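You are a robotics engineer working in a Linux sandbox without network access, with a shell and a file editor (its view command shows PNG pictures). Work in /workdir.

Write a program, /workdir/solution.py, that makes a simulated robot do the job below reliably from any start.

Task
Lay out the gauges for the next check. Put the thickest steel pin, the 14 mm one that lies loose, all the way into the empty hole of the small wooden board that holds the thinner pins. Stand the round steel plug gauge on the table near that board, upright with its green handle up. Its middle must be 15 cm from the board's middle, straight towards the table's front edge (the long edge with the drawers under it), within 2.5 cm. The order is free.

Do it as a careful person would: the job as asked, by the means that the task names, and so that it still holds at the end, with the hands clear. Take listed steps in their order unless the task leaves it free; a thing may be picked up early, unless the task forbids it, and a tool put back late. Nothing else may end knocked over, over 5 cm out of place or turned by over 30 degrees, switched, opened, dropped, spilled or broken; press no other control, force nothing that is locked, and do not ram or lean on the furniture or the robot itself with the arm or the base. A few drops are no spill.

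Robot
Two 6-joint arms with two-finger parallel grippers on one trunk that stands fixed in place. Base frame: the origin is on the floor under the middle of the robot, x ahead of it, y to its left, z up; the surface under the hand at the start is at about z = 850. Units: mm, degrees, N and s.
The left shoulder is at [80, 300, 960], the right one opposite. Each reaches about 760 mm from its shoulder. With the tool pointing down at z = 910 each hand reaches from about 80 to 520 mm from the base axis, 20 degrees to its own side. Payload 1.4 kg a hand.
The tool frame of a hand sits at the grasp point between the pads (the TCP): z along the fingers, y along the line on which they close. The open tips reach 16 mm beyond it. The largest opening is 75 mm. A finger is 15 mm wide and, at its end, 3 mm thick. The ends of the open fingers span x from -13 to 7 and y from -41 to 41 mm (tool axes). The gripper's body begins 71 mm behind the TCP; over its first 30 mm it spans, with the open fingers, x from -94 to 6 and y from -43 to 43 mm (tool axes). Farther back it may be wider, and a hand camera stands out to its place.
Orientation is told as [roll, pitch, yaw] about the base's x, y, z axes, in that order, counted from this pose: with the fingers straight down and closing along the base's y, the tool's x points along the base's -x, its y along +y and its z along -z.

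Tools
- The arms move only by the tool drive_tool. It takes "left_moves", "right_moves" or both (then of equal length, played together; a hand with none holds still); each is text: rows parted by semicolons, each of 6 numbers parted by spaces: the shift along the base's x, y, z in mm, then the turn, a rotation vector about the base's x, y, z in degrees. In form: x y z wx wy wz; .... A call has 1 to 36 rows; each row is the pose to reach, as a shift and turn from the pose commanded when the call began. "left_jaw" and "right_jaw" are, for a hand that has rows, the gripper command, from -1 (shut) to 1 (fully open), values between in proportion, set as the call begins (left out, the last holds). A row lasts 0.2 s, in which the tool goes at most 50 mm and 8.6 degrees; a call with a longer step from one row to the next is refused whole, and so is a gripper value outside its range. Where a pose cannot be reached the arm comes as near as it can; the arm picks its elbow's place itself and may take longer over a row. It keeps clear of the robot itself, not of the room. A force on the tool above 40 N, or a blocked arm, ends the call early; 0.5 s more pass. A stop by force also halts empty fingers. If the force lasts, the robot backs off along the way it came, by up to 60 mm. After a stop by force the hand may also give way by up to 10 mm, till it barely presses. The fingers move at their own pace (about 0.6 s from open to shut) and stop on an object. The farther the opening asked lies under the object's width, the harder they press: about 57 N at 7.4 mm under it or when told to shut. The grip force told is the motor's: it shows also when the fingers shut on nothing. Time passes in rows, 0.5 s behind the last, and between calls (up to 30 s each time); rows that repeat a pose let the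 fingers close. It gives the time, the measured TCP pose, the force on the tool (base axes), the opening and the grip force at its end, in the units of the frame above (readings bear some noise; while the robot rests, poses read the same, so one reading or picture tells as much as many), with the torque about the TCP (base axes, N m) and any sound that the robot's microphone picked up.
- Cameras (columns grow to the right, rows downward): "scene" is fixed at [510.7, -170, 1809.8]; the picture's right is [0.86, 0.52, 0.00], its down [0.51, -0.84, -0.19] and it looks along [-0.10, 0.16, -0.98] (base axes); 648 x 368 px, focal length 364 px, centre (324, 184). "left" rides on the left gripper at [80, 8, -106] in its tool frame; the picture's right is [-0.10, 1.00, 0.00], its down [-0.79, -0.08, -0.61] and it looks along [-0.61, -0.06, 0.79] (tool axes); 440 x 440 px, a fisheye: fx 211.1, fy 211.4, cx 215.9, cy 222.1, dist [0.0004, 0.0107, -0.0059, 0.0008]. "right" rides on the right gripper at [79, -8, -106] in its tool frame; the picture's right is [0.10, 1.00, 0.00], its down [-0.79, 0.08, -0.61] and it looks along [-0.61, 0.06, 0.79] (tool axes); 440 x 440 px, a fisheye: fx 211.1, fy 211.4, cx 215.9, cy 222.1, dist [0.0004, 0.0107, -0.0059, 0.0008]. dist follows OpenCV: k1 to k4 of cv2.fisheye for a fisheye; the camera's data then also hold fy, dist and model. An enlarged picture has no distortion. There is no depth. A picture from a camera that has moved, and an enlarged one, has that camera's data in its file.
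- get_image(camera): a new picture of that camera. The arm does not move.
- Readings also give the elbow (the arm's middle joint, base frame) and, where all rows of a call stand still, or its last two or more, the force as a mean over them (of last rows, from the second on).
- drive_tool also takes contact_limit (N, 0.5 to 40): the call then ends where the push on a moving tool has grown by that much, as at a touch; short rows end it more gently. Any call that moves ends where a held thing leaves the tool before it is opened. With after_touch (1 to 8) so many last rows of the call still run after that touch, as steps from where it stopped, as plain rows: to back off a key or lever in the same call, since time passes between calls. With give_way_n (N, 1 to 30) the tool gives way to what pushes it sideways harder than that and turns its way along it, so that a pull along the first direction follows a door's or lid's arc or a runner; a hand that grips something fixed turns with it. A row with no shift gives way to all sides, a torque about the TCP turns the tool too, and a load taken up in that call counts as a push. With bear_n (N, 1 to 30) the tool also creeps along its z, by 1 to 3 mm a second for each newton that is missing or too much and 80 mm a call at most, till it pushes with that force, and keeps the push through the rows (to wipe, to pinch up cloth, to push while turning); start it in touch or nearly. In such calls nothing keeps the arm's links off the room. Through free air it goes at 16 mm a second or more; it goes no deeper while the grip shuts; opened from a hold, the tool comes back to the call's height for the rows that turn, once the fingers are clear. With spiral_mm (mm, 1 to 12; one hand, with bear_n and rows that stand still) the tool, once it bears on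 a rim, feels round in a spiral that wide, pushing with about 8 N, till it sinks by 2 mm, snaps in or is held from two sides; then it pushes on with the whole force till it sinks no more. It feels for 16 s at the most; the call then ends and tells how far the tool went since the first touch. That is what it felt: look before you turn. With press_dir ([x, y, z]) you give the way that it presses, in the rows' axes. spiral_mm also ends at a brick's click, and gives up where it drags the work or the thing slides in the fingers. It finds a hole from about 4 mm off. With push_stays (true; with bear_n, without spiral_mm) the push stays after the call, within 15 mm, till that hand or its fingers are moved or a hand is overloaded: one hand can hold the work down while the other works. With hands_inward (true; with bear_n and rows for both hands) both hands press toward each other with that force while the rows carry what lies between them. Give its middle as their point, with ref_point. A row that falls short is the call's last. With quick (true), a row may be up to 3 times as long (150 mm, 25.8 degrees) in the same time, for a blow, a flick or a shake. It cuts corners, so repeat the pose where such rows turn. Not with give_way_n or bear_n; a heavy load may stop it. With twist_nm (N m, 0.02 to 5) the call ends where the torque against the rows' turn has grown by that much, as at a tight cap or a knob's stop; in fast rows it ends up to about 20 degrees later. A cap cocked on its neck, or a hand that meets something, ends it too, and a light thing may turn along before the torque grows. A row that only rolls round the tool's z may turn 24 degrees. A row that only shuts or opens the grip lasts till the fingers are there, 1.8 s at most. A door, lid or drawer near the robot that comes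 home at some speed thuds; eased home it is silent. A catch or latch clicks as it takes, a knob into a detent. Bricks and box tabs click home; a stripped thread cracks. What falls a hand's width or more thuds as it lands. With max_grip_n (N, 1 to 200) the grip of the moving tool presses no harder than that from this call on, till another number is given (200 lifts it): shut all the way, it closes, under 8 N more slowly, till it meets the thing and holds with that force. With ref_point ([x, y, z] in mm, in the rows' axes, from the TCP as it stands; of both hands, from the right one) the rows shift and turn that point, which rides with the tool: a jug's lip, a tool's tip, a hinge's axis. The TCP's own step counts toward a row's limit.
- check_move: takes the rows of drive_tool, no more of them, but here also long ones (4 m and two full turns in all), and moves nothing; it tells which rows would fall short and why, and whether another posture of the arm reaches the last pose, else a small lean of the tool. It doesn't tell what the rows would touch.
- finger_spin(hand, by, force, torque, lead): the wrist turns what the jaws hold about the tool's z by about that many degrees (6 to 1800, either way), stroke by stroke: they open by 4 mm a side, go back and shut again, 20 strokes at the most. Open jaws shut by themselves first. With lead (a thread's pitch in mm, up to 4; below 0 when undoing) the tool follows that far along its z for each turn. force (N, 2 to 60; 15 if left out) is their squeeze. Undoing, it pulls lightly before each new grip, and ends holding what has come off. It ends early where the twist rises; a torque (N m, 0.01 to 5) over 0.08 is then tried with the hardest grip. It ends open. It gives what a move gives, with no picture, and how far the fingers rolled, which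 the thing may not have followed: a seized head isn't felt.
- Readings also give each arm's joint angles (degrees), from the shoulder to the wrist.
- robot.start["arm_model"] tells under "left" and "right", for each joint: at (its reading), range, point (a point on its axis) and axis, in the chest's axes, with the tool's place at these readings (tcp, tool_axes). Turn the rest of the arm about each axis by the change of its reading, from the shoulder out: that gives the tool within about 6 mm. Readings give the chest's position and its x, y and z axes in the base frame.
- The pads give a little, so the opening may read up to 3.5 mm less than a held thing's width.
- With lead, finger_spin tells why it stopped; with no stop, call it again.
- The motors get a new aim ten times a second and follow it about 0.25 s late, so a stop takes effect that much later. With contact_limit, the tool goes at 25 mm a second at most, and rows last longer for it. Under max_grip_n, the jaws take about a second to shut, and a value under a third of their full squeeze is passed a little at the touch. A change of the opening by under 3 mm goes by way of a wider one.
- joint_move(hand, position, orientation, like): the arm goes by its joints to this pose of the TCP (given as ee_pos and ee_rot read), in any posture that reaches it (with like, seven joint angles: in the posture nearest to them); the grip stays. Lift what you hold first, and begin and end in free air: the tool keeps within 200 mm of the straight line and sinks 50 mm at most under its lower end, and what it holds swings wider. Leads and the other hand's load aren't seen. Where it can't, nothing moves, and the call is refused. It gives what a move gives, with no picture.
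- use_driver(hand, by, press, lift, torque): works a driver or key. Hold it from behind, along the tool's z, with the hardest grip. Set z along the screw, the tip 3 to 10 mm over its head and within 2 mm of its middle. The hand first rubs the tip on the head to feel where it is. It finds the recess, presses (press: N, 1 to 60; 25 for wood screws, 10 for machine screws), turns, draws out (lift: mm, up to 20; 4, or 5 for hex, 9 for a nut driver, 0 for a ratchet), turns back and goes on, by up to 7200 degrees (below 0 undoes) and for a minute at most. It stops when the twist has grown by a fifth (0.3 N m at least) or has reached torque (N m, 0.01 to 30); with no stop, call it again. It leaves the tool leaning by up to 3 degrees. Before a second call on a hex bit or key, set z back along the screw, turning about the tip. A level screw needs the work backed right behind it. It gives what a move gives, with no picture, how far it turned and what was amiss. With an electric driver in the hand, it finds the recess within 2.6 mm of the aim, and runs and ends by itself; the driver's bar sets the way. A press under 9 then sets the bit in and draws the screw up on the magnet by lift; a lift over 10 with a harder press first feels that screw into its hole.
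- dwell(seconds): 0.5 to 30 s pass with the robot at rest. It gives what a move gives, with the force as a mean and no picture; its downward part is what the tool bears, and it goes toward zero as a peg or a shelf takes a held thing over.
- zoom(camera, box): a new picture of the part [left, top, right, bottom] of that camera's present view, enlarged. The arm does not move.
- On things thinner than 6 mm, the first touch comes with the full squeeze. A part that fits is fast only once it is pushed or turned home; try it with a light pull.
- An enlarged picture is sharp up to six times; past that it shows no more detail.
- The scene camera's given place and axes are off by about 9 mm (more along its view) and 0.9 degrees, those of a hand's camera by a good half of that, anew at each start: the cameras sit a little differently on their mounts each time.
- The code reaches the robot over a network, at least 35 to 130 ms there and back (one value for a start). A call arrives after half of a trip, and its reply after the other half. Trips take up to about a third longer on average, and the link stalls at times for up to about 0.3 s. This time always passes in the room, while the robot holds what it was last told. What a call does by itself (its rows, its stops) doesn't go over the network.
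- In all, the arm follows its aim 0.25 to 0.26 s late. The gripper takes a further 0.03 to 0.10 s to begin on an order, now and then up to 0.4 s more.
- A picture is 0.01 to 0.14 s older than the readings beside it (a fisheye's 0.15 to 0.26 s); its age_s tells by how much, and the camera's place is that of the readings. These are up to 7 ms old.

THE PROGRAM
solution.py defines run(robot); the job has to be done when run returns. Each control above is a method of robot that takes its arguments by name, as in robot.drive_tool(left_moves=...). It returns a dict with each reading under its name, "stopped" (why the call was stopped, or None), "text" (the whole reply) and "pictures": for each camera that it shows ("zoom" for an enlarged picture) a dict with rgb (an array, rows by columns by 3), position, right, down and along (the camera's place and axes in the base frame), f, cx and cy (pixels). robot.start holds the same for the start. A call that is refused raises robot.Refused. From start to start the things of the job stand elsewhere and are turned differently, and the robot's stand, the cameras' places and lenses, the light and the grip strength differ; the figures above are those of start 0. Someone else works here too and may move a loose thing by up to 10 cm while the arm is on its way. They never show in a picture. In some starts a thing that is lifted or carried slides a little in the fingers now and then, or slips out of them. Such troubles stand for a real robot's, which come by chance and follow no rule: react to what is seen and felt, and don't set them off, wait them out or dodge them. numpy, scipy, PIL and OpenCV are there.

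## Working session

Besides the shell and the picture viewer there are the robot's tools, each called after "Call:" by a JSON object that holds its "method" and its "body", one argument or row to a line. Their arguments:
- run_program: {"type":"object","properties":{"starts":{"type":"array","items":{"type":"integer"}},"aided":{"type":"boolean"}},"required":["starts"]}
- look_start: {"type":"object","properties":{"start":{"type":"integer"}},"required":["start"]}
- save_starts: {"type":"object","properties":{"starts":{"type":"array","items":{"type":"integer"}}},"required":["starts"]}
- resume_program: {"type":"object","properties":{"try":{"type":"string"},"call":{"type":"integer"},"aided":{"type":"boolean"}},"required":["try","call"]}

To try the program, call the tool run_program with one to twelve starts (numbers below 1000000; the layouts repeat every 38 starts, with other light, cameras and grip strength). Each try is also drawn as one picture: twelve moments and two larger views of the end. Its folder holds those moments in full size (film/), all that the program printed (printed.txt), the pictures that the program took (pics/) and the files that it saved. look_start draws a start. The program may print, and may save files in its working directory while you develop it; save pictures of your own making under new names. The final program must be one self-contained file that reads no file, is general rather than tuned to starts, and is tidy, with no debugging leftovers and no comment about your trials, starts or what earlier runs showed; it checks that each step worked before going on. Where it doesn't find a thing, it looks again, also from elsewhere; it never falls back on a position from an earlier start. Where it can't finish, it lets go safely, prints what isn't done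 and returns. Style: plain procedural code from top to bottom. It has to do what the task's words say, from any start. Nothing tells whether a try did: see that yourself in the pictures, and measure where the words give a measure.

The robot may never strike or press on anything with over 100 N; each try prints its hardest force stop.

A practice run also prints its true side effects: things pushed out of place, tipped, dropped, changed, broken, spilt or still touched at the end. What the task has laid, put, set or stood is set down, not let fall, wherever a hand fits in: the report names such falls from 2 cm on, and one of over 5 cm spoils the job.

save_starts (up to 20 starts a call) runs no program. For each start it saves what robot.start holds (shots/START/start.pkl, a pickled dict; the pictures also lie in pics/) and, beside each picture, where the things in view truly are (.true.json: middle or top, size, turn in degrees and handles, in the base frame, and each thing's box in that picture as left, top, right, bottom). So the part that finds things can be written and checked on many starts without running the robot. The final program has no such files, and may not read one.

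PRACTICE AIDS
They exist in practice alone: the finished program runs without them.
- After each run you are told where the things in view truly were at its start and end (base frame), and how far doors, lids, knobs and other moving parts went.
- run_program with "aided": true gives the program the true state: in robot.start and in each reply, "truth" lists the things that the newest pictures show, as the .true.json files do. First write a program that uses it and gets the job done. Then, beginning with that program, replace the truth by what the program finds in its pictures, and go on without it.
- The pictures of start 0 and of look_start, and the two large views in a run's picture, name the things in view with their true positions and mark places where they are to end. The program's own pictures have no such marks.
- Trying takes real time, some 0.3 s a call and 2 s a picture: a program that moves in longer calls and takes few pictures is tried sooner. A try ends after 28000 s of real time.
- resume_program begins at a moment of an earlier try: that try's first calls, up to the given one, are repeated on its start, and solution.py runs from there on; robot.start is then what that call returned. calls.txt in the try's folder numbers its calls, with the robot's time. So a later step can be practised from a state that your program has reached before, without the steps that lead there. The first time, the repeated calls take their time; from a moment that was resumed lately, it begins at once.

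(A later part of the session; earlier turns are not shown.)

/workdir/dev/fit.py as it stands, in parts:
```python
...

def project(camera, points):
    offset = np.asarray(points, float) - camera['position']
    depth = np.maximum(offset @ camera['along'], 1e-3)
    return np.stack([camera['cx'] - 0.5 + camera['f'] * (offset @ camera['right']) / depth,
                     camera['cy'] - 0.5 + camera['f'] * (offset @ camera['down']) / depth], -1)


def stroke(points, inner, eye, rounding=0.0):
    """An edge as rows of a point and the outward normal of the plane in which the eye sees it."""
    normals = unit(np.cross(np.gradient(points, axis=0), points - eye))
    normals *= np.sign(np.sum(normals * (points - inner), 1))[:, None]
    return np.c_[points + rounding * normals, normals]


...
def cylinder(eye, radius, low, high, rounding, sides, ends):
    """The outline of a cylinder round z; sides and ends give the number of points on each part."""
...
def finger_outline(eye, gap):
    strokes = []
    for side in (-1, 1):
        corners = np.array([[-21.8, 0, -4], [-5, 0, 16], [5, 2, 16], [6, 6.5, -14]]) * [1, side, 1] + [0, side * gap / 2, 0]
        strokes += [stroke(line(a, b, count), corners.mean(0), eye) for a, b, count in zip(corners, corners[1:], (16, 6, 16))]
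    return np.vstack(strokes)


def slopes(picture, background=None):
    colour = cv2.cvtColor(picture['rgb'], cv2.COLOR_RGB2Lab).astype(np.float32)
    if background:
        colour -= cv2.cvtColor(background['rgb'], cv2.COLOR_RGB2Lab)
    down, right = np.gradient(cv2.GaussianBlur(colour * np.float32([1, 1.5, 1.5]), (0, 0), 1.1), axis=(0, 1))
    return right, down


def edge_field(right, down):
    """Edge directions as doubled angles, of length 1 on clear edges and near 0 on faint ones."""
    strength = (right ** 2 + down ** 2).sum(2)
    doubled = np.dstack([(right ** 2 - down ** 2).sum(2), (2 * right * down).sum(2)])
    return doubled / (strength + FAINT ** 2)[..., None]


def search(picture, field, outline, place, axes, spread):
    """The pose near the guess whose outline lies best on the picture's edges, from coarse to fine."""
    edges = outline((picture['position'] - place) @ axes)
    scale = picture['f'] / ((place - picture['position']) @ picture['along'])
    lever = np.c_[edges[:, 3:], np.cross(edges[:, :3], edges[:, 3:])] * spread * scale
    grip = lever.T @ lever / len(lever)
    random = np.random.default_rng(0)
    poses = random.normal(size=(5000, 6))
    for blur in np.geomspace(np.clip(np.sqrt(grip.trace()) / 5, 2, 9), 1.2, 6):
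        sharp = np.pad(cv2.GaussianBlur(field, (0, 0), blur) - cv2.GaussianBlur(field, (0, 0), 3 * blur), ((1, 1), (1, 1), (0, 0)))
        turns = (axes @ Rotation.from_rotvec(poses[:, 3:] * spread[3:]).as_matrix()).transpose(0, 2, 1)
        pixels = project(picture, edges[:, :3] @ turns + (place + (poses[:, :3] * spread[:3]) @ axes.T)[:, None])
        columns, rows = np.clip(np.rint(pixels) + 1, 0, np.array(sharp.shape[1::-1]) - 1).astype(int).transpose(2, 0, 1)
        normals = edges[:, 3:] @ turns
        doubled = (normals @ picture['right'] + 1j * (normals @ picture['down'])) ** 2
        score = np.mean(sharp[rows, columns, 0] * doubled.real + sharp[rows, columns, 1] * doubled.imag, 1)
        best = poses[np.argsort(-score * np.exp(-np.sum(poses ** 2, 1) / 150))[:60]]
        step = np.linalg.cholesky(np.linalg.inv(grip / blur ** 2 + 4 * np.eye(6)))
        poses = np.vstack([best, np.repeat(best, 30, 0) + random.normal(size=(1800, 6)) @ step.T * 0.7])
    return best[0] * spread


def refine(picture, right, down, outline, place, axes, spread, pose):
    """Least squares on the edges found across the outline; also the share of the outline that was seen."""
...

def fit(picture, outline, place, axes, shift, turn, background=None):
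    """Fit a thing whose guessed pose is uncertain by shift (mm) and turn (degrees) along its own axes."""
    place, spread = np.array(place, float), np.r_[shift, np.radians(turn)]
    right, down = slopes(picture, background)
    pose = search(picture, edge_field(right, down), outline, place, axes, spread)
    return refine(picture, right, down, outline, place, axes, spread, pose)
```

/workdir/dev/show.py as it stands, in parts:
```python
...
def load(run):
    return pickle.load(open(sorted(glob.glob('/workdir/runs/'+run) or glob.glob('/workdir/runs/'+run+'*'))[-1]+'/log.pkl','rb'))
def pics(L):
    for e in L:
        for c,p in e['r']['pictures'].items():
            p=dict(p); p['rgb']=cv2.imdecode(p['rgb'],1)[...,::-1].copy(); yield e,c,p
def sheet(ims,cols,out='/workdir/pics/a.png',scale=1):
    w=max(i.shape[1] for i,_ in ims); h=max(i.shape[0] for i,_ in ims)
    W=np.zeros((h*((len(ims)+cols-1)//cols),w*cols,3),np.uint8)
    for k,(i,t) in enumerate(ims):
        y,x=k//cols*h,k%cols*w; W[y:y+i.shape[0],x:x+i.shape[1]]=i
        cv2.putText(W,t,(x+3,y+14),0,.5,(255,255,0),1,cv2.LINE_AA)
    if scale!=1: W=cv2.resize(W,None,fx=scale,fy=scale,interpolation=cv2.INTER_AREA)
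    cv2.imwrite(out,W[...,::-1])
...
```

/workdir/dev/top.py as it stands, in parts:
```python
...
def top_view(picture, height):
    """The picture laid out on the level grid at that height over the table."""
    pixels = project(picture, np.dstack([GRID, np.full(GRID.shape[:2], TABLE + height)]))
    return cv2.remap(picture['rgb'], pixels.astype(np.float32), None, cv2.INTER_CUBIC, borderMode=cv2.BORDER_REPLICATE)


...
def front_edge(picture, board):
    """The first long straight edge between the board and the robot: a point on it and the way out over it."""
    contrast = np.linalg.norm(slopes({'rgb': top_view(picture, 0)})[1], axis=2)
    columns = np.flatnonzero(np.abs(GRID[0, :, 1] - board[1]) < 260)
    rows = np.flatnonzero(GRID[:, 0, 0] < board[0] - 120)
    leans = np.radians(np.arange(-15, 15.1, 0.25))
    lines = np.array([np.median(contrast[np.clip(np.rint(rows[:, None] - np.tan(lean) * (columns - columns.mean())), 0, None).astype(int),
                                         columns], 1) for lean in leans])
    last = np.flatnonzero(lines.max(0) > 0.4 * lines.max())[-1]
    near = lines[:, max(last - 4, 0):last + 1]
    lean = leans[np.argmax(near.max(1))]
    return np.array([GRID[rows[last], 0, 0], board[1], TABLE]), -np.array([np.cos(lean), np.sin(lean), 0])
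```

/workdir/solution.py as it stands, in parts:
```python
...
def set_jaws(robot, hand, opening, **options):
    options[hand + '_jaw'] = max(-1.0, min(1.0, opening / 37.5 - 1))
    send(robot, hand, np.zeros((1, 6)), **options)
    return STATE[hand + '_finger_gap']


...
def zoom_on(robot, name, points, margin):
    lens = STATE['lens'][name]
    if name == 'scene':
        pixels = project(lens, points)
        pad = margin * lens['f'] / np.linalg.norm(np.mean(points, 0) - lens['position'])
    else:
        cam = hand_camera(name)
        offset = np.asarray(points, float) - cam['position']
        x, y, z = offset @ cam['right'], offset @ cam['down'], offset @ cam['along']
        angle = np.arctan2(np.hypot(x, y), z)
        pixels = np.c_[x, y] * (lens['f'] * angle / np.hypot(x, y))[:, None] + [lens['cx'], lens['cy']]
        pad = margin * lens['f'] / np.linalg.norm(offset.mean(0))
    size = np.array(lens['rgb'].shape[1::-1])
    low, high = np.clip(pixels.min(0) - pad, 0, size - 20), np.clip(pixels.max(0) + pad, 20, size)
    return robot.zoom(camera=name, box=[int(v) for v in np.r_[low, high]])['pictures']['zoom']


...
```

```bash
mkdir -p /workdir/src; cd /workdir/src; cat > a_head.py <<'E'
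"""Lay out the gauges: the plug gauge goes in front of the board, the loose 14 mm pin into the board's empty hole.

Things are found by fitting their outlines to the pictures. The right hand carries the plug gauge. The left hand
picks the pin up and passes it to the right hand, which can reach the hole with the pin upright.
Lengths are in mm and forces in N. A pose is a place and a matrix whose columns are the axes.
"""
import cv2
import numpy as np
from scipy.spatial.transform import Rotation

TABLE = 850.0
PLUG_DISTANCE = 150.0
PIN_RADIUS, PIN_HALF, PIN_WEIGHT = 7.0, 35.0, 0.83
DISC_RADIUS, DISC_HEIGHT, HANDLE_RADIUS, PLUG_HEIGHT, PLUG_WEIGHT = 37.0, 23.0, 10.7, 125.0, 9.5
BOARD_HALF, BOARD_ROUNDING = np.array([25.0, 85.0, 15.0]), 1.5
HOLE, HOLE_RADIUS, HOLE_DEPTH = np.array([0.0, -64.0, 0.0]), 7.1, 22.0

UP = np.array([0.0, 0.0, 1.0])
TOOL_DOWN = np.diag([-1.0, 1.0, -1.0])
JOINTS = [0, 1, 3, 4, 5, 6]
STIFFNESS = np.array([80.0, 80.0, 80.0, 10.0, 10.0, 10.0])  # N m per radian
STICTION = np.radians([0.18, 0.5, 0.5, 0.35, 0.18, 0.18])
WRIST = 180.0  # from the TCP back to the wrist
FAINT = 1.5  # grey levels per pixel at which an edge begins to count
GRID = np.stack(np.meshgrid(np.arange(220, 860, 2.0), np.arange(-460, 520, 2.0), indexing='ij'), -1)

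STATE = {}


# Geometry

def unit(vectors):
    return vectors / np.linalg.norm(vectors, axis=-1, keepdims=True)


def distance(a, b):
    """The distance between two places, seen from above."""
    return np.linalg.norm(a[..., :2] - b[..., :2], axis=-1)


def rotation(vector):
    return cv2.Rodrigues(np.asarray(vector, float))[0]


def turn_between(start, end):
    return Rotation.from_matrix(end @ start.T).as_rotvec()


def align(start, end):
    """The least rotation that takes one direction to another."""
    axis = np.cross(start, end)
    sine = np.linalg.norm(axis)
    return rotation(axis * np.arctan2(sine, start @ end) / max(sine, 1e-9))


def upright(yaw):
    return rotation(np.radians(yaw) * UP)


def lying(yaw):
    """The axes of a pin on the table: z along it, y up."""
    return upright(yaw)[:, [1, 2, 0]]


def attitude(pitch, yaw):
    """The tool's axes with the fingers raised by pitch from straight down, towards yaw."""
    return Rotation.from_euler('yz', [-pitch, yaw], degrees=True).as_matrix() @ TOOL_DOWN


def heading(direction):
    return np.degrees(np.arctan2(direction[1], direction[0]))

E
cat > b_arm.py <<'E'

# The arms

def read_pose(hand):
    axes = Rotation.from_euler('xyz', STATE[hand + '_ee_rot'], degrees=True).as_matrix() @ TOOL_DOWN
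    return np.array(STATE[hand + '_ee_pos'], float), axes


def tool_pose(hand):
    """The tool's pose: the reading, corrected by what the hand's camera has shown."""
    (place, axes), (shift, turn) = read_pose(hand), STATE[hand + ' error']
    return place + axes @ shift, axes @ turn


def as_read(hand, place, axes):
    shift, turn = STATE[hand + ' error']
    return place - axes @ turn.T @ shift, axes @ turn.T


def level(hand, place, axes, up, height):
    """Correct the hand's pose so that a thing it sees stands level at its known height; gives the thing's pose."""
    (now, now_axes), (read, read_axes) = tool_pose(hand), read_pose(hand)
    wrist, turn = now - WRIST * now_axes[:, 2], align(up, UP)
    now, place = wrist + turn @ (now - wrist), wrist + turn @ (place - wrist)
    lift = (height - place[2]) * UP
    STATE[hand + ' error'] = read_axes.T @ (now + lift - read), read_axes.T @ turn @ now_axes
    dbg('level', hand, STATE[hand + ' error'][0], np.degrees(turn_between(np.eye(3), STATE[hand + ' error'][1])))
    return place + lift, turn @ axes


def bearing(hand, place):
    return heading(place - STATE['arm_model'][hand]['point'][0])


def forward(hand, joints):
    """The tool's pose and the Jacobian at these joint angles."""
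    model = STATE['arm_model'][hand]
    axes, shift = np.array(STATE['chest axes'], float).T, np.array(STATE['chest position'], float)
    lines = []
    for angle, index in zip(joints, JOINTS):
        axis, point = unit(np.array(model['axis'][index])), np.array(model['point'][index])
        lines.append((axes @ axis, axes @ point + shift))
        turn = rotation(axis * (angle - np.radians(model['at'][index])))
        shift = shift + axes @ (point - turn @ point)
        axes = axes @ turn
    place = axes @ np.array(model['tcp']) + shift
    directions, points = np.array(lines).transpose(1, 0, 2)
    return place, axes @ np.array(model['tool_axes']).T, np.vstack([np.cross(directions, place - points).T, directions.T])


def inverse(hand, place, axes, joints):
    """The joint angles nearest to a pose, and by how much they miss it."""
    low, high = np.radians(np.array(STATE['arm_model'][hand]['range'])[JOINTS]).T
    low[2] = max(low[2], np.radians(16))  # the elbow stays bent
    weight = np.array([1, 1, 1, 200, 200, 200.0])
    for _ in range(40):
        now, now_axes, jacobian = forward(hand, joints)
        miss = weight * np.r_[place - now, turn_between(now_axes, axes)]
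        if np.linalg.norm(miss) < 0.02:
            break
        scaled = weight[:, None] * jacobian
        step = np.linalg.solve(scaled.T @ scaled + 25 * np.eye(6), scaled.T @ miss)
        joints = np.clip(joints + step * min(1, 0.4 / np.abs(step).max()), low, high)
    return joints, np.linalg.norm(miss)


def joints_now(hand):
    return inverse(hand, *read_pose(hand), np.radians(np.array(STATE[hand + '_joint angles'])[JOINTS]))[0]


def reachable(hand, *poses):
    joints = np.radians(STATE['arm_model'][hand]['at'])[JOINTS]
    joints[0] = np.radians(bearing(hand, poses[0][0]))
    for pose in poses:
        joints, miss = inverse(hand, *as_read(hand, *pose), joints)
        if miss > 1:
            return False
    return True


def leading(hand, joints, load, lead):
    """The pose to command so that the soft arm comes to rest at these joint angles under this load."""
    sag = forward(hand, joints)[2][2] * 0.001 * load / STIFFNESS
    return forward(hand, joints + sag + lead)[:2]


def send(robot, hand, rows, **options):
    options[hand + '_moves'] = '; '.join(' '.join('%.2f' % value for value in row) for row in rows)
    STATE.update(robot.drive_tool(**options))
    return not STATE['stopped']


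def move(robot, hand, path, speed=25.0, **options):
    """Go through stations (place, axes) or (place, axes, load) at about speed mm a row; False if it was stopped.

    A load is the weight that the hand bears from there on. Below zero the hand presses down instead.
    """
    lead, joints = STATE[hand + ' lead'], STATE[hand + ' aim'] if STATE[hand + ' load'] < 0 else joints_now(hand)
    stations = [forward(hand, joints)[:2] + (STATE[hand + ' load'],)]
    for place, axes, *load in path:
        stations.append(as_read(hand, place, axes) + (load[0] if load else stations[-1][2],))
    spans = [max(np.linalg.norm(b[0] - a[0]) / speed + abs(b[2] - a[2]) / 2.5,
                 np.linalg.norm(turn_between(a[1], b[1])) / np.radians(min(5.5, speed / 2)), 1e-3)
             for a, b in zip(stations, stations[1:])]
    marks = np.r_[0, np.cumsum(spans)]
    share = np.linspace(0, 1, int(max(marks[-1] * 1.25, 3)) + 2)[1:]
    aims = [leading(hand, joints, stations[0][2], lead)]
    for mark in marks[-1] * np.minimum(0.6 * share + 0.2 * (1 - np.cos(np.pi * share)), 1):
        leg = np.searchsorted(marks, mark) - 1
        part = (mark - marks[leg]) / spans[leg]
        (a, a_axes, a_load), (b, b_axes, b_load) = stations[leg:leg + 2]
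        following = inverse(hand, a + part * (b - a), rotation(part * turn_between(a_axes, b_axes)) @ a_axes, joints)[0]
        lead, joints = np.clip(lead + 8 * (following - joints), -STICTION, STICTION), following
        (last, last_axes), (place, axes) = aims[-1], leading(hand, joints, a_load + part * (b_load - a_load), lead)
        turn = turn_between(last_axes, axes)
        pieces = int(max(np.linalg.norm(place - last) / 48, np.linalg.norm(turn) / np.radians(8.2))) + 1
        aims += [(last + k * (place - last), rotation(k * turn) @ last_axes) for k in np.arange(1, pieces + 1) / pieces]
    for first in range(0, len(aims) - 1, 36):
        origin, origin_axes = aims[first]
        rows = [np.r_[place - origin, np.degrees(turn_between(origin_axes, axes))] for place, axes in aims[first + 1:first + 37]]
        if not send(robot, hand, rows, **options):
            STATE[hand + ' load'], STATE[hand + ' lead'] = 0.0, np.zeros(6)
            return False
    STATE[hand + ' load'], STATE[hand + ' aim'] = stations[-1][2], joints
    STATE[hand + ' lead'] = lead if stations[-1][2] < 0 else np.clip(lead + joints - joints_now(hand), -STICTION, STICTION)
    dbg('move', hand, path[-1][0], 'miss', path[-1][0] - tool_pose(hand)[0], np.degrees(turn_between(tool_pose(hand)[1], path[-1][1])))
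    return True


def jaws(hand, opening):
    return {hand + '_jaw': min(opening / 37.5 - 1, 1.0)}


def set_jaws(robot, hand, opening):
    send(robot, hand, np.zeros((1, 6)), **jaws(hand, opening))
    dbg('jaws', hand, STATE[hand + '_finger_gap'])


def holds(hand, width):
    return abs(STATE[hand + '_finger_gap'] - (width - 1)) < 3


def park(robot, hand, place=(300, 370, 1090), pitch=35, yaw=15):
    """Lift the hand over everything on the table and take it to its own side."""
    side = 1 if hand == 'left' else -1
    now, axes = tool_pose(hand)
    goal = np.array(place) * [1.0, side, 1]
    if np.linalg.norm(goal - now) > 60:
        above = now + max(1050 - now[2], 0) * UP - 30 * upright(bearing(hand, now))[:, 0]
        move(robot, hand, [(above, axes, 0.0), (goal, attitude(pitch, side * yaw))])

E
python3 - <<'E'
s=open('/workdir/dev/fit.py').read()
s=s[s.index('def project'):]
a,b=s[:s.index('def stroke')],s[s.index('def stroke'):s.index('def slopes')]
c=s[s.index('def slopes'):]
open('c_fit.py','w').write('\n# Outlines, in a thing\'s own frame and as seen from an eye in that frame\n\n'+b+'# Fitting an outline to a picture\n\n'+a+c+'\n')
E
python3 - <<'E'
s=open('/workdir/src/c_fit.py').read()
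s=s.replace("def search(picture, field, outline, place, axes, spread):","def search(picture, field, outline, place, axes, spread, random):").replace("    random = np.random.default_rng(0)\n","")
s=s[:s.index('def fit(')]+'''def fit(picture, outline, place, axes, shift, turn, background=None):
    """Fit a thing whose guessed pose is uncertain by shift (mm) and turn (degrees) along its own axes.

    Gives its place, its axes and the share of its outline that the picture shows.
    """
    spread, random = np.r_[shift, np.radians(turn)], np.random.default_rng(0)
    right, down = slopes(picture, background)
    poses = [np.zeros(6)] + [search(picture, edge_field(right, down), outline, place, axes, spread, random) for _ in range(3)]
    best = max((refine(picture, right, down, outline, place, axes, spread, pose) for pose in poses), key=lambda result: result[2])
    note_fit(picture, outline, place, axes, best)
    return best

'''
open('/workdir/src/c_fit.py','w').write(s)
E
cat > d_survey.py <<'E'

# Finding the things

def look(robot, camera, points, margin):
    """An enlarged picture of these points and a margin round them."""
    lens, view = STATE['lenses'][camera], {}
    if camera != 'scene':
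        STATE.update(robot.dwell(seconds=0.5))
        place, axes = tool_pose(camera)
        view = {key: axes @ value + (place if key == 'position' else 0) for key, value in STATE[camera + ' mount'].items()}
    offsets = np.array(points) - {**lens, **view}['position']
    x, y, z = (offsets @ {**lens, **view}[key] for key in ('right', 'down', 'along'))
    stretch = 1 / z if camera == 'scene' else np.arctan2(np.hypot(x, y), z) / np.hypot(x, y)
    pixels = lens['f'] * np.c_[x, y] * stretch[:, None] + [lens['cx'], lens['cy']]
    pad, size = margin * lens['f'] / np.linalg.norm(offsets.mean(0)), np.array(lens['rgb'].shape[1::-1])
    box = np.r_[np.clip(pixels.min(0) - pad, 0, size - 20), np.clip(pixels.max(0) + pad, 20, size)]
    return {**robot.zoom(camera=camera, box=[int(value) for value in box])['pictures']['zoom'], **view}


def calibrate(robot, hand):
    """Find where the hand's camera sits from the fingertips that it sees."""
    (place, axes), lens = tool_pose(hand), STATE['lenses'][hand]
    STATE[hand + ' mount'] = {key: (lens[key] - (place if key == 'position' else 0)) @ axes for key in ('position', 'right', 'down', 'along')}
    picture = look(robot, hand, [place + axes @ [5, y, z] for y in (-45, 45) for z in (16, -20)], 14)
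    place, axes = tool_pose(hand)
    fingers, _, seen = fit(picture, lambda eye: finger_outline(eye, STATE[hand + '_finger_gap']), place, axes, [6] * 3, [0.01] * 3)
    if seen > 0.6:
        STATE[hand + ' mount']['position'] -= (fingers - place) @ axes


def top_view(picture, height):
    """The picture laid out on the level grid at that height over the table."""
    pixels = project(picture, np.dstack([GRID, np.full(GRID.shape[:2], TABLE + height)]))
    return cv2.remap(picture['rgb'], pixels.astype(np.float32), None, cv2.INTER_CUBIC, borderMode=cv2.BORDER_REPLICATE)


def patches(picture, height, hues, saturation):
    """Patches of one colour as (middle, long side, short side, heading of the long side)."""
    view = cv2.GaussianBlur(top_view(picture, height), (0, 0), 1).astype(np.float32) + 8
    hue, strength, _ = cv2.split(cv2.cvtColor(view / np.median(view[80:240], (0, 1)), cv2.COLOR_RGB2HSV))
    mask = np.uint8((hue > hues[0]) & (hue < hues[1]) & (strength > saturation))
    mask = cv2.morphologyEx(cv2.morphologyEx(mask, cv2.MORPH_CLOSE, np.ones((5, 5))), cv2.MORPH_OPEN, np.ones((3, 3)))
    found = []
    for contour in cv2.findContours(mask, cv2.RETR_EXTERNAL, cv2.CHAIN_APPROX_NONE)[0]:
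        middle, sides, angle = cv2.minAreaRect(np.float32(GRID[contour[:, 0, 1], contour[:, 0, 0]]))
        found.append((np.array(middle), max(sides), min(sides), angle + 90 * (sides[1] > sides[0])))
    return found


def board_guesses(picture):
    wood = sorted(patches(picture, 20, (5, 45), 0.25), key=lambda patch: abs(patch[1] - 175) + abs(patch[2] - 55))
    return [(np.r_[middle, TABLE + 2 * BOARD_HALF[2]], upright(angle % 180 - 90)) for middle, _, _, angle in wood[:3]]


def plug_guesses(picture, board):
    green = [patch for patch in patches(picture, 90, (90, 175), 0.2) if patch[1] < 130]
    green.sort(key=lambda patch: abs(patch[2] - 22) + distance(patch[0], board) / 30)
    return [(np.r_[middle, TABLE], np.eye(3)) for middle, *_ in green[:4]]


def pin_guesses(picture, things):
    """Short straight bars on the free table top, the clearest first."""
    field = edge_field(*slopes({'rgb': top_view(picture, PIN_RADIUS)})[::-1]) * 1.0
    x, y = np.mgrid[-64:65:2, -64:65:2]
    yaws, scores = np.arange(0, 180, 10), []
    for yaw in np.radians(yaws):
        along, across = np.abs(x * np.cos(yaw) + y * np.sin(yaw)), np.abs(y * np.cos(yaw) - x * np.sin(yaw))
        bar, ends, beside = (along < 33) & (across < 9), (abs(along - 52) < 10) & (across < 9), (along < 33) & (abs(across - 19) < 5)
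        kernel = bar / bar.sum() - ends / ends.sum() - 0.5 * beside / beside.sum()
        scores.append(cv2.filter2D(np.maximum(field @ [-np.cos(2 * yaw), -np.sin(2 * yaw)], 0), -1, kernel))
    spots = np.dstack([GRID, np.full(GRID.shape[:2], TABLE + PIN_RADIUS)])
    free = (clearance(spots, things) > 3) & ((things['edge'] - spots) @ things['out'] > 5)
    score, best, guesses = np.max(scores, 0) * free, np.argmax(scores, 0), []
    for _ in range(6):
        spot = np.unravel_index(np.argmax(score), score.shape)
        guesses.append((spots[spot], lying(yaws[best[spot]])))
        score[distance(spots, spots[spot]) < 30] = -1
    return guesses


def front_edge(picture, board):
    """The first long straight edge between the board and the robot: a point on it and the way out over it."""
    contrast = np.linalg.norm(slopes({'rgb': top_view(picture, 0)})[1], axis=2)
    rows, columns = np.flatnonzero(GRID[:, 0, 0] < board[0] - 120), np.flatnonzero(np.abs(GRID[0, :, 1] - board[1]) < 260)
    yaws = np.arange(-15, 15.1, 0.25)
    slants = np.tan(np.radians(yaws))[:, None, None] * (columns - columns.mean())
    lines = np.median(contrast[np.maximum(np.rint(rows[:, None] - slants), 0).astype(int), columns], 2)
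    last = np.flatnonzero(lines.max(0) > 0.4 * lines.max())[-1]
    yaw = yaws[np.argmax(lines[:, max(last - 4, 0):last + 1].max(1))]
    return np.array([GRID[last, 0, 0], board[1], TABLE]), -upright(yaw)[:, 0]


def confirm(robot, camera, guesses, outline, size, shift, turn, enough):
    """The fitted pose of the first guess that an enlarged picture bears out, or None."""
    for place, axes in guesses:
        *pose, seen = fit(look(robot, camera, [place], size), outline, place, axes, shift, turn)
        if seen > enough:
            return pose
    return None


def survey(robot, camera, with_pin):
    """The places of the things and of the table's front edge as one camera sees them, or None."""
    height, tilt = (3, 0.5) if camera == 'scene' else (15, 4)
    if camera == 'scene':
        picture = robot.get_image(camera=camera)['pictures'][camera]
    else:
        picture = look(robot, camera, [(x, y, TABLE) for x in (330, 750) for y in (-280, 280)], 0)
    truth()
    board = confirm(robot, camera, board_guesses(picture), board_outline, 120, [6, 6, height], [tilt, tilt, 3], 0.6)
    plug = board and confirm(robot, camera, plug_guesses(picture, board[0]), plug_outline, 100, [12, 12, height], [tilt, tilt, 0.01], 0.55)
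    if not plug:
        return None
    things = {'board': board, 'plug': plug[0]}
    things['edge'], things['out'] = front_edge(picture, board[0])
    if with_pin:
        things['pin'] = confirm(robot, camera, pin_guesses(picture, things), pin_outline, 60, [5, height, 8], [tilt, 6, 0.01], 0.68)
    return None if with_pin and not things['pin'] else things


def find_things(robot, with_pin):
    """Look from above with the hands out of the way, then with the hands elsewhere, then through the hands' cameras."""
    for camera, resting in (('scene', ()), ('scene', ((220, 480, 1160), 35, 45)), ('left', ()), ('right', ())):
        for hand in ('left', 'right'):
            park(robot, hand, *(((330, 130, 1110), 15, -25) if hand == camera else resting))
        things = survey(robot, camera, with_pin)
        if things:
            return things
    return None

E
sed -i 's/\[::-1\]) \* 1.0$/[::-1])/' d_survey.py
cat > e_job.py <<'E'

# Keeping clear

def clearance(points, things):
    """How far each point is from the plug gauge and from the board with its pins."""
    radial, height = distance(points, things['plug']), points[..., 2] - TABLE
    across, along = np.moveaxis(np.abs((points - things['board'][0]) @ things['board'][1][:, :2]), -1, 0)
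    return np.min([np.maximum(radial - DISC_RADIUS, height - DISC_HEIGHT),
                   np.maximum(radial - HANDLE_RADIUS, height - PLUG_HEIGHT),
                   np.max([across - BOARD_HALF[0], along - BOARD_HALF[1], height - 2 * BOARD_HALF[2]], 0),
                   np.max([across - PIN_RADIUS, along + HOLE[1] - PIN_RADIUS, height - 78], 0)], 0)


def hull(opening):
    """Points that fill the fingers, the gripper's body and the camera, in the tool's frame."""
    fingers = [(x, side * (opening / 2 + y), 16 - back) for side in (-1, 1) for back in range(0, 76, 15)
               for x in np.linspace(6, -5 - 0.84 * back, 4) for y in (0, 2 + back ** 2 / 220)]
    body = np.mgrid[-94:6:6j, -43:43:5j, -190:-71:7j].reshape(3, -1).T
    camera = np.mgrid[25:95:4j, -23:23:3j, -121:-91:3j].reshape(3, -1).T
    return np.vstack([fingers, body, camera])


def room(path, opening, things):
    """The least clearance of the hand along a path of poses."""
    points = hull(opening)
    poses = [(a + part * (b - a), rotation(part * turn_between(a_axes, b_axes)) @ a_axes)
             for (a, a_axes), (b, b_axes) in zip(path, path[1:]) for part in np.linspace(0, 1, 12)]
    return clearance(np.array([place + points @ axes.T for place, axes in poses]), things).min()


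def pin_clearance(points, things):
    """How far each point is from the loose pin, seen from above."""
    if 'pin' not in things:
        return np.full(points.shape[:-1], np.inf)
    place, axes = things['pin']
    along = np.clip((points - place) @ axes[:, 2], -PIN_HALF, PIN_HALF)
    return distance(points, place + along[..., None] * axes[:, 2]) - PIN_RADIUS


# The plug gauge

def plug_goal(things):
    return np.r_[things['board'][0][:2], TABLE] + PLUG_DISTANCE * things['out']


def plug_route(things, goal):
    """A turning point that takes the disc round the board and the pin, without a long detour."""
    start = things['plug']
    turns = (start + goal) / 2 + np.mgrid[-150:151:15, -150:151:15, 0:1].reshape(3, -1).T
    parts = np.linspace(0, 1, 15)[:, None, None]
    points = np.vstack([start + parts * (turns - start), goal + parts * (turns - goal)])
    gaps = np.minimum(clearance(points, {**things, 'plug': np.full(3, np.inf)}), pin_clearance(points, things))
    gaps = np.minimum(gaps, (things['edge'] - points) @ things['out']) - DISC_RADIUS
    crowding = np.mean(np.maximum(45 - gaps, 0) ** 2, 0)
    return turns[np.argmin(distance(turns, start) + distance(turns, goal) + crowding)]


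def plug_grip(place, rise=0.0):
    return place + (PLUG_HEIGHT - 23 + rise) * UP, attitude(52, bearing('right', place))


def move_plug(robot, things, goal):
    """Take the plug gauge by its handle and set it down at the goal."""
    plug, turn = things['plug'], plug_route(things, goal)
    for back, rise, shift, tilt in ((75, 80, 20, 5), (38, 28, 5, 1.5), (0, 0, 4, 1)):
        place, axes = plug_grip(plug, rise)
        if not move(robot, 'right', [(place - back * upright(bearing('right', plug))[:, 0], axes)], 25 if rise > 50 else 12, **jaws('right', 75)):
            return
        picture = look(robot, 'right', [plug, plug + PLUG_HEIGHT * UP], 35 + 2 * shift)
        place, axes, seen = fit(picture, plug_outline, plug, np.eye(3), [shift] * 3, [tilt, tilt, 0.01])
        if seen < 0.55 or np.linalg.norm(place - plug) > 4 * shift:
            break
        plug = level('right', place, axes, axes[:, 2], TABLE)[0]
    else:
        set_jaws(robot, 'right', 0)
        if holds('right', 2 * HANDLE_RADIUS):
            offset = (plug - things['plug']) * [1, 1, 0]
            offset *= min(1, 35 / np.linalg.norm(offset))
            lift = [plug_grip(plug, 5) + (PLUG_WEIGHT,), plug_grip(plug, 25), plug_grip(turn + offset, 25), plug_grip(goal + offset, 25)]
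            if move(robot, 'right', lift, 20):
                move(robot, 'right', [plug_grip(goal + offset), plug_grip(goal + offset) + (0.0,)], 10)
        set_jaws(robot, 'right', 75)
    place, axes = tool_pose('right')
    move(robot, 'right', [(place - 60 * axes[:, 2], axes, 0.0)], 15)


# Picking the pin up

def pin_grip(pin, direction, pitch, roll, rise=0.0):
    """The tool's pose that takes a lying pin near one end, with the fingertips on the table; direction points to the free end."""
    axes = rotation(np.radians(roll) * direction) @ attitude(pitch, heading(direction))
    depth = 16 - (PIN_RADIUS - 5 * np.sin(np.radians(pitch))) / np.cos(np.radians(pitch))
    return pin - 24 * direction - depth * axes[:, 2] + rise * UP, axes


def plan_pin_grip(things):
    """The hand, direction, pitch and roll of the plainest grip that is in reach and clear of the other things."""
    pin, axes = things['pin']
    leans = sorted(((pitch, roll) for pitch in (8, 15, 22, 30, 38) for roll in (0, -10, 10, -20, 20)), key=lambda lean: lean[0] + 1.5 * abs(lean[1]))
    for hand in ('left', 'right'):
        ends = sorted((axes[:, 2], -axes[:, 2]), key=lambda direction: -direction @ upright(bearing(hand, pin))[:, 0])
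        for pitch, roll in leans:
            for direction in ends:
                path = [pin_grip(pin, direction, pitch, roll, rise) for rise in (-10, 80)]
                outward = path[0][0] + 20 * upright(bearing(hand, pin))[:, 0], path[0][1]
                if room(path, 34, things) > 5 and reachable(hand, *path, outward):
                    return hand, direction, pitch, roll
    return None


def in_tool(hand, place, axes):
    now, now_axes = tool_pose(hand)
    return (place - now) @ now_axes, now_axes.T @ axes


def from_tool(hand, held):
    now, now_axes = tool_pose(hand)
    return now + now_axes @ held[0], now_axes @ held[1]


def pick_pin(robot, things, hand, direction, pitch, roll):
    """Lift the pin a little off the table; gives its pose in the tool's frame, z towards its free end, or None."""
    pin, axes = things['pin'][0], lying(heading(direction))
    place, tool_axes = pin_grip(pin, direction, pitch, roll)
    if not move(robot, hand, [(place - 60 * upright(bearing(hand, pin))[:, 0] + 170 * UP, tool_axes)], **jaws(hand, 34)):
        return None
    for rise, shift, turn in ((80, 18, 4), (28, 4, 2), (0, 3, 1)):
        place, tool_axes = pin_grip(pin, axes[:, 2], pitch, roll, rise)
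        if not move(robot, hand, [(place, tool_axes)] + [(place, tool_axes, -1.5)] * (rise == 0), 20 if rise > 50 else 8):
            return None
        picture = look(robot, hand, [pin - PIN_HALF * axes[:, 2], pin + PIN_HALF * axes[:, 2]], 14 + 2 * shift)
        place, axes, seen = fit(picture, pin_outline, pin, axes, [shift, shift * 0.6, shift], [turn, turn * 1.5, 0.01])
        if seen < 0.55 or np.linalg.norm(place - pin) > 4 * shift:
            return None
        pin, axes = level(hand, place, axes, unit(UP - axes[2, 2] * axes[:, 2]), TABLE + PIN_RADIUS) if rise else (place, axes)
        axes = lying(heading(axes[:, 2]))
    place, held_axes = in_tool(hand, pin, axes)
    held = place * [1, 0, 1], align(held_axes[:, 2], unit(held_axes[:, 2] * [1, 0, 1])) @ held_axes
    set_jaws(robot, hand, 0)
    place, axes = tool_pose(hand)
    if holds(hand, 2 * PIN_RADIUS) and move(robot, hand, [(place + 35 * UP, axes, PIN_WEIGHT)], 10) and holds(hand, 2 * PIN_RADIUS):
        return held
    set_jaws(robot, hand, 34)
    return None


# Passing the pin to the right hand

def holding(held, axes, end, direction):
    """The tool's pose, near these axes, that has the held pin reach from that end in that direction."""
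    axes = align(axes @ held[1][:, 2], direction) @ axes
    return end - axes @ (held[0] - PIN_HALF * held[1][:, 2]), axes


def grip_for_hole():
    """The pin's pose in the right tool's frame that stands it upright with the fingers 62 degrees from straight down."""
    axes = attitude(62, 0).T
    return np.array([0, 0, 3.0]) - 24 * axes[:, 2], axes


def plan_meeting(things, held):
    """The right tool's pose and the left hand's way to it: as low as may be, over a free part of the table."""
    now, now_axes = tool_pose('left')
    spots = np.mgrid[400:521:40, -120:161:40, 1030:1181:30].reshape(3, -1).T.astype(float)
    below = spots * [1, 1, 0] + TABLE * UP
    risk = np.maximum(70 - clearance(below, things), 0) + np.maximum(110 - (things['edge'] - below) @ things['out'], 0)
    for spot in spots[np.argsort(spots[:, 2] + 2 * risk + 0.1 * distance(spots, now))]:
        yaw = bearing('right', spot)
        left_axes = attitude(80, yaw - 90)
        direction = left_axes @ held[1][:, 2]
        right = spot, align(UP, direction) @ attitude(62, yaw)
        end = spot + right[1] @ grip_for_hole()[0] - PIN_HALF * direction
        meet, wait = (holding(held, left_axes, end + rise * direction, direction) for rise in (15, -55))
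        way = [(now, now_axes), (np.r_[now[:2] - 30 * upright(bearing('left', now))[:2, 0], 1010], now_axes),
               (wait[0] - 90 * left_axes[:, 2], left_axes), wait]
        if (room(way[1:] + [meet], 34, things) > 25 and room([right, right], 40, things) > 25
                and reachable('left', *way[2:], meet) and reachable('right', right, (spot + 15 * UP, right[1]))):
            return right, way[1:]
    return None


def free_end_outline(eye):
    return cylinder(eye, PIN_RADIUS, -8, PIN_HALF, 0.9, 20, (0, 16))


def hand_over(robot, things, held):
    """Bring the pin's free end up between the right hand's fingers, under its camera; True once that hand alone has it."""
    plan = plan_meeting(things, held)
    if not plan or not move(robot, 'left', plan[1][:2]) or not move(robot, 'right', [plan[0]], **jaws('right', 40)):
        return False
    middle, axes = from_tool('right', grip_for_hole())
    direction, end = axes[:, 2], middle - PIN_HALF * axes[:, 2]
    frame = [end + 85 * direction, end - 45 * direction]
    background = look(robot, 'right', frame, 15)
    for below, shift, turn in [(55, 14, 4), (25, 4, 2), (0, 3, 1.5)] + [(0, 2, 1)] * 4:
        pose = holding(held, plan[1][-1][1], end - below * direction, direction)
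        if not move(robot, 'left', [pose], 20 if below > 50 else 8) or not holds('left', 2 * PIN_RADIUS):
            return False
        picture = look(robot, 'right', frame, 15)
        place, axes, seen = fit(picture, free_end_outline, *from_tool('left', held), [shift] * 3, [turn, turn, 0.01], background)
        truth()
        if seen < 0.5:
            return False
        held = in_tool('left', place, axes)
        dbg('offset', (place - middle) @ from_tool('right', grip_for_hole())[1], np.degrees(np.cross(axes[:, 2], direction)))
        if np.linalg.norm(place - middle) < 2.5:
            break
    set_jaws(robot, 'right', 0)
    if not holds('right', 2 * PIN_RADIUS):
        set_jaws(robot, 'right', 40)
        return False
    set_jaws(robot, 'left', 34)
    STATE['left load'], STATE['right load'] = 0.0, PIN_WEIGHT
    place, axes = tool_pose('left')
    move(robot, 'left', [(place - 100 * axes[:, 2], axes)], 15)
    park(robot, 'left')
    return holds('right', 2 * PIN_RADIUS)

E
cat > f_insert.py <<'E'

# Putting the pin into the hole

def see_board(robot, board, shift, turn):
    """The board's pose as the right hand sees it, with that hand levelled on it, or None."""
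    corners = [board[0] + board[1] @ (BOARD_HALF * [x, y, z]) for x in (-1, 1) for y in (-1, 1) for z in (-2, 0)]
    place, axes, seen = fit(look(robot, 'right', corners, 6 + 2 * shift), board_outline, *board, [shift] * 3, [turn] * 3)
    return level('right', place, axes, axes[:, 2], TABLE + 2 * BOARD_HALF[2]) if seen > 0.55 else None


def see_pin_and_hole(robot, held, board, shift, turn):
    pin, axes = from_tool('right', held)
    picture = look(robot, 'right', [pin + PIN_HALF * axes[:, 2], pin - PIN_HALF * axes[:, 2], board[0] + board[1] @ HOLE], 14)
    pin, axes, seen = fit(picture, pin_outline, pin, axes, [shift, 1, shift], [1, turn, 0.01])
    place, board_axes, _ = fit(picture, board_outline, *board, [1] * 3, [0.2] * 3)
    held, board = in_tool('right', pin, axes), (place, board_axes)
    hole = place + board_axes @ HOLE
    frame = upright(bearing('right', hole))
    dbg('tip-hole', (pin - PIN_HALF * axes[:, 2] - hole) @ frame, 'lean', np.degrees(axes[:, 2] - board_axes[:, 2]) @ frame, 'held', held[0], 'hole', hole)
    return held, board


def approach_hole(robot, things):
    board, held = things['board'], grip_for_hole()
    hole = board[0] + board[1] @ HOLE
    ahead, axes = upright(bearing('right', hole))[:, 0], attitude(62, bearing('right', hole))
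    leaning = unit(UP - 0.14 * ahead)
    way = [holding(held, axes, hole - 70 * ahead + 125 * UP, leaning), holding(held, axes, hole - 30 * ahead + 65 * UP, leaning)]
    move(robot, 'right', way)
    board = see_board(robot, board, 14, 3)
    hole = board[0] + board[1] @ HOLE
    held, board = see_pin_and_hole(robot, held, board, 4, 4)
    move(robot, 'right', [holding(held, axes, hole + 15 * UP, leaning)], 10)
    board = see_board(robot, board, 3, 1)
    held, board = see_pin_and_hole(robot, held, board, 2, 2)
    checkpoint('hole', held=held, board=board, things=things)
    truth()


def run(robot):
    STATE.clear()
    STATE.update(robot.start, lenses=robot.start['pictures'])
    for hand in ('left', 'right'):
        STATE.update({hand + ' load': 0.0, hand + ' lead': np.zeros(6), hand + ' error': (np.zeros(3), np.eye(3))})
    for hand in ('left', 'right'):
        calibrate(robot, hand)
    for _ in range(8):
        things = find_things(robot, True)
        if not things:
            return
        dbg('PLUG OFF', things['plug'] - plug_goal(things))
        if distance(things['plug'], plug_goal(things)) > 12:
            move_plug(robot, things, plug_goal(things))
            continue
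        grip = plan_pin_grip(things)
        dbg('grip', grip)
        held = pick_pin(robot, things, *grip)
        if held and hand_over(robot, things, held):
            approach_hole(robot, things)
            return
        if holds('left', 14):
            return
E
cat > ../dev/logwrap.py <<'E'


# ---- development logging ----
import pickle as _pk, sys as _sys
_NOTES = []; _FITS = []
def dbg(*a):
    _NOTES.append('%3d ' % LOG.n + ' '.join(str(np.round(x, 2 if np.ndim(x) == 0 else 1)) if isinstance(x, (float, np.floating, np.ndarray)) else str(x) for x in a))
def note_fit(picture, outline, place, axes, best):
    px = []
    for P, A in ((place, axes), best[:2]):
        px.append(project(picture, outline((picture['position'] - P) @ A)[:, :3] @ A.T + P))
    f = _sys._getframe(1).f_locals
    _FITS.append(dict(n=LOG.last_pic, name=outline.__name__, px=px, seen=best[2], guess=(place, axes), best=best, shift=f['shift'], turn=f['turn'], bg=f['background'] is not None,
                      view={k: picture[k] for k in ('position', 'right', 'down', 'along')}, caller=_sys._getframe(2).f_code.co_name))
    dbg('fit', outline.__name__[:-8], best[0], 'd', (best[0] - place) @ axes, np.degrees(turn_between(axes, best[1])) @ axes, 'seen', best[2])
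class _Log:
    def __init__(s, robot):
        s._r = robot; s.start = robot.start; s.Refused = robot.Refused; s.log = []; s.n = 0; s.truth = {}; s.last_pic = 0
        s._add('start', {}, robot.start)
    def _add(s, name, kw, r):
        f = _sys._getframe(2); st = []
        while f and len(st) < 8:
            st.append(f.f_code.co_name); f = f.f_back
        e = {k: v for k, v in r.items() if k not in ('pictures',)}
        e['pictures'] = {c: {a: (b if a != 'rgb' else cv2.imencode('.png', b[..., ::-1])[1]) for a, b in p.items()} for c, p in r.get('pictures', {}).items()}
        if e['pictures']: s.last_pic = s.n
        s.log.append(dict(n=s.n, name=name, kw=kw, r=e, stack=st, tag=None))
        for t in r.get('truth') or []: s.truth[t['name'], str(t.get('size'))] = dict(t, n=s.n)
        for l in r['text'].split('\n'):
            if 'out of reach' in l: dbg('REACH', l[:150])
            if 'sound' in l.lower() or 'heard' in l.lower(): dbg('SOUND', l[:150])
        if r.get('stopped') and name != 'start': dbg('STOPPED', r['stopped'][:150])
    def __getattr__(s, name):
        fn = getattr(s._r, name)
        def call(**kw):
            s.n += 1
            r = fn(**kw); s._add(name, kw, r); return r
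        return call
def truth():
    out = []
    for t in LOG.truth.values():
        n = {'pin gauge': 'pin' if t.get('size', [0])[0] == 14 else None, 'plug gauge': 'plug', 'pin gauge block': 'board'}.get(t['name'])
        if n and t['n'] == LOG.last_pic: out.append('%s %s yaw %s tilt %s' % (n, t['centre'], t['yaw'], t['tilt']))
    if out: dbg('TRUE', '; '.join(out))
def checkpoint(name, **kw):
    dbg('CHECKPOINT', name); _pk.dump((LOG.n, {k: v for k, v in STATE.items() if k != 'pictures'}, kw), open('cp_%s.pkl' % name, 'wb'))
_run = globals().get('experiment') or run
def run(robot):
    np.set_printoptions(precision=2, suppress=True, linewidth=200)
    L = _Log(robot); globals()['LOG'] = L; del _NOTES[:]; del _FITS[:]
    try:
        _run(L)
    except Exception:
        import traceback
        _NOTES.append(traceback.format_exc()); print(traceback.format_exc()[-300:])
    finally:
        _pk.dump(L.log, open('log.pkl', 'wb')); _pk.dump(_FITS, open('fits.pkl', 'wb')); open('notes.txt', 'w').write('\n'.join(_NOTES) + '\n')
E
cat > ../dev/build.sh <<'E'
#!/bin/bash
# build.sh [extra.py] : development build with logging
cd /workdir; cat src/[a-f]_*.py $1 dev/logwrap.py > solution.py; python3 -m py_compile solution.py && wc -l solution.py
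E
cat > ../dev/fits.py <<'E'
import sys; from show import *
run=sys.argv[1]; sel=sys.argv[2]; cols=int(sys.argv[3]) if len(sys.argv)>3 else 4; s=float(sys.argv[4]) if len(sys.argv)>4 else 1
ims=[]
for run in run.split(','):
    L=load(run); F=pickle.load(open('/workdir/runs/'+run+'/fits.pkl','rb'))
    for e,c,p in pics(L):
        fs=[f for f in F if f['n']==e['n']]; n=e['n']; name=' '.join(f['name'] for f in fs); stack=e['stack']; seen=min([f['seen'] for f in fs] or [1]); cam=e['kw'].get('camera',c)
        if not eval(sel): continue
        im=cv2.resize((255*(p['rgb']/255.)**.75).astype('u1'),None,fx=s,fy=s,interpolation=cv2.INTER_CUBIC if s>1 else cv2.INTER_AREA)
        for f in fs:
            for px,col,st in zip(f['px'],[(0,120,255),(255,0,0)],(3,1)):
                for u,v in np.clip(px[::st],-99,2000): cv2.circle(im,(int(((u+.5)*s-.5)*16),int(((v+.5)*s-.5)*16)),14,col,-1,cv2.LINE_AA,4)
        ims.append((im,'%s:%d '%(run[9:],n)+' '.join('%.2f'%f['seen'] for f in fs)))
sheet(ims[:24],cols); print(len(ims))
E
chmod +x ../dev/build.sh; ../dev/build.sh
```

```text
841 solution.py
```

Call:
{"method": "run_program", "body": {
  "starts": [1,11],
  "aided": true
}}

```text
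start 1: the program ran to its end; ended at 118 s after 83 calls; force stops 0; side effects: pin is still touched; picture: runs/013_start1/film.png
truly, at the start (base frame, mm): pin gauge middle [435.0, 100.0, 857.0], turned -90.0 degrees; 14 mm hole top [630.0, -84.0, 858.0], turned -90.0 degrees; plug gauge middle [457.0, -200.0, 912.0], turned 173.0 degrees; loading table top [690.0, 221.0, 850.0], turned -90.0 degrees; tool holder middle [380.0, -555.0, 937.0], turned -90.0 degrees; right table drawer middle [482.0, -110.0, 726.0], slid to 0.0 (shut 0.0, open 320.0); tool holder rack middle [485.0, -555.0, 881.0], turned 0.0 degrees; tool holder middle [520.0, -555.0, 945.0], turned -90.0 degrees; left table drawer middle [482.0, 540.0, 726.0], slid to 0.0 (shut 0.0, open 320.0); tool holder middle [590.0, -555.0, 949.0], turned -90.0 degrees; pin gauge middle [630.0, -52.0, 893.0], turned -90.0 degrees; pin gauge middle [630.0, 44.0, 893.0], turned -90.0 degrees; pin gauge middle [630.0, -20.0, 893.0], turned -90.0 degrees; pin gauge block middle [630.0, -20.0, 865.0], turned -90.0 degrees; pin gauge middle [630.0, 12.0, 893.0], turned -90.0 degrees; bronze sleeve middle [830.0, -310.0, 877.0], turned -90.0 degrees
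truly, at the end (base frame, mm): pin gauge middle [627.0, -87.0, 928.0], turned -163.0 degrees; 14 mm hole top [630.0, -84.0, 858.0], turned -90.0 degrees; plug gauge middle [479.0, -23.0, 912.0], turned 168.0 degrees; loading table top [690.0, 221.0, 850.0], turned -90.0 degrees; pin gauge middle [630.0, -52.0, 893.0], turned -90.0 degrees; pin gauge middle [630.0, -20.0, 893.0], turned -90.0 degrees; pin gauge block middle [630.0, -20.0, 865.0], turned -90.0 degrees; pin gauge middle [630.0, 12.0, 893.0], turned -90.0 degrees; pin gauge middle [630.0, 44.0, 893.0], turned -90.0 degrees; right table drawer middle [482.0, -110.0, 726.0], slid to 0.0 (shut 0.0, open 320.0); bronze sleeve middle [830.0, -310.0, 877.0], turned -90.0 degrees; bronze sleeve middle [825.0, -400.0, 877.0], turned -70.0 degrees; left table drawer middle [482.0, 540.0, 726.0], slid to 0.0 (shut 0.0, open 320.0)
truly, parts that move: right table drawer slides from 0 (shut) to 320 (open) mm: 0 at the start, 0 to 0 on the way, 0 at the end; left table drawer slides from 0 (shut) to 320 (open) mm: 0 at the start, 0 to 0 on the way, 0 at the end

start 11: the program ran to its end; ended at 210 s after 149 calls; force stops 0; side effects: plug gauge was let fall 2 cm into its place; picture: runs/013_start11/film.png
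truly, at the start (base frame, mm): pin gauge middle [385.0, 100.0, 857.0], turned -90.0 degrees; 14 mm hole top [580.0, -84.0, 858.0], turned -90.0 degrees; plug gauge middle [447.0, -268.0, 912.0], turned -97.0 degrees; loading table top [640.0, 221.0, 850.0], turned -90.0 degrees; tool holder middle [330.0, -555.0, 937.0], turned -90.0 degrees; right table drawer middle [432.0, -110.0, 726.0], slid to 0.0 (shut 0.0, open 320.0); tool holder rack middle [435.0, -555.0, 881.0], turned 0.0 degrees; left table drawer middle [432.0, 540.0, 726.0], slid to 0.0 (shut 0.0, open 320.0); tool holder middle [470.0, -555.0, 945.0], turned -90.0 degrees; pin gauge middle [580.0, 44.0, 893.0], turned -90.0 degrees; pin gauge middle [580.0, 12.0, 893.0], turned -90.0 degrees; tool holder middle [540.0, -555.0, 949.0], turned -90.0 degrees; pin gauge middle [580.0, -20.0, 893.0], turned -90.0 degrees; pin gauge block middle [580.0, -20.0, 865.0], turned -90.0 degrees; pin gauge middle [580.0, -52.0, 893.0], turned -90.0 degrees; parts tray middle [687.0, 575.0, 867.0], turned -90.0 degrees
truly, at the end (base frame, mm): pin gauge middle [385.0, 100.0, 857.0], turned -90.0 degrees; 14 mm hole top [580.0, -84.0, 858.0], turned -90.0 degrees; plug gauge middle [417.0, -33.0, 912.0], turned -70.0 degrees; loading table top [640.0, 221.0, 850.0], turned -90.0 degrees; pin gauge middle [580.0, -52.0, 893.0], turned -90.0 degrees; pin gauge middle [580.0, -20.0, 893.0], turned -90.0 degrees; pin gauge middle [580.0, 12.0, 893.0], turned -90.0 degrees; pin gauge middle [580.0, 44.0, 893.0], turned -90.0 degrees; pin gauge block middle [580.0, -20.0, 865.0], turned -90.0 degrees; right table drawer middle [432.0, -110.0, 726.0], slid to 0.0 (shut 0.0, open 320.0); left table drawer middle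 [432.0, 540.0, 726.0], slid to 0.0 (shut 0.0, open 320.0); sponge middle [380.0, 750.0, 866.0]
truly, parts that move: right table drawer slides from 0 (shut) to 320 (open) mm: 0 at the start, 0 to 0 on the way, 0 at the end; left table drawer slides from 0 (shut) to 320 (open) mm: 0 at the start, 0 to 0 on the way, 0 at the end
```

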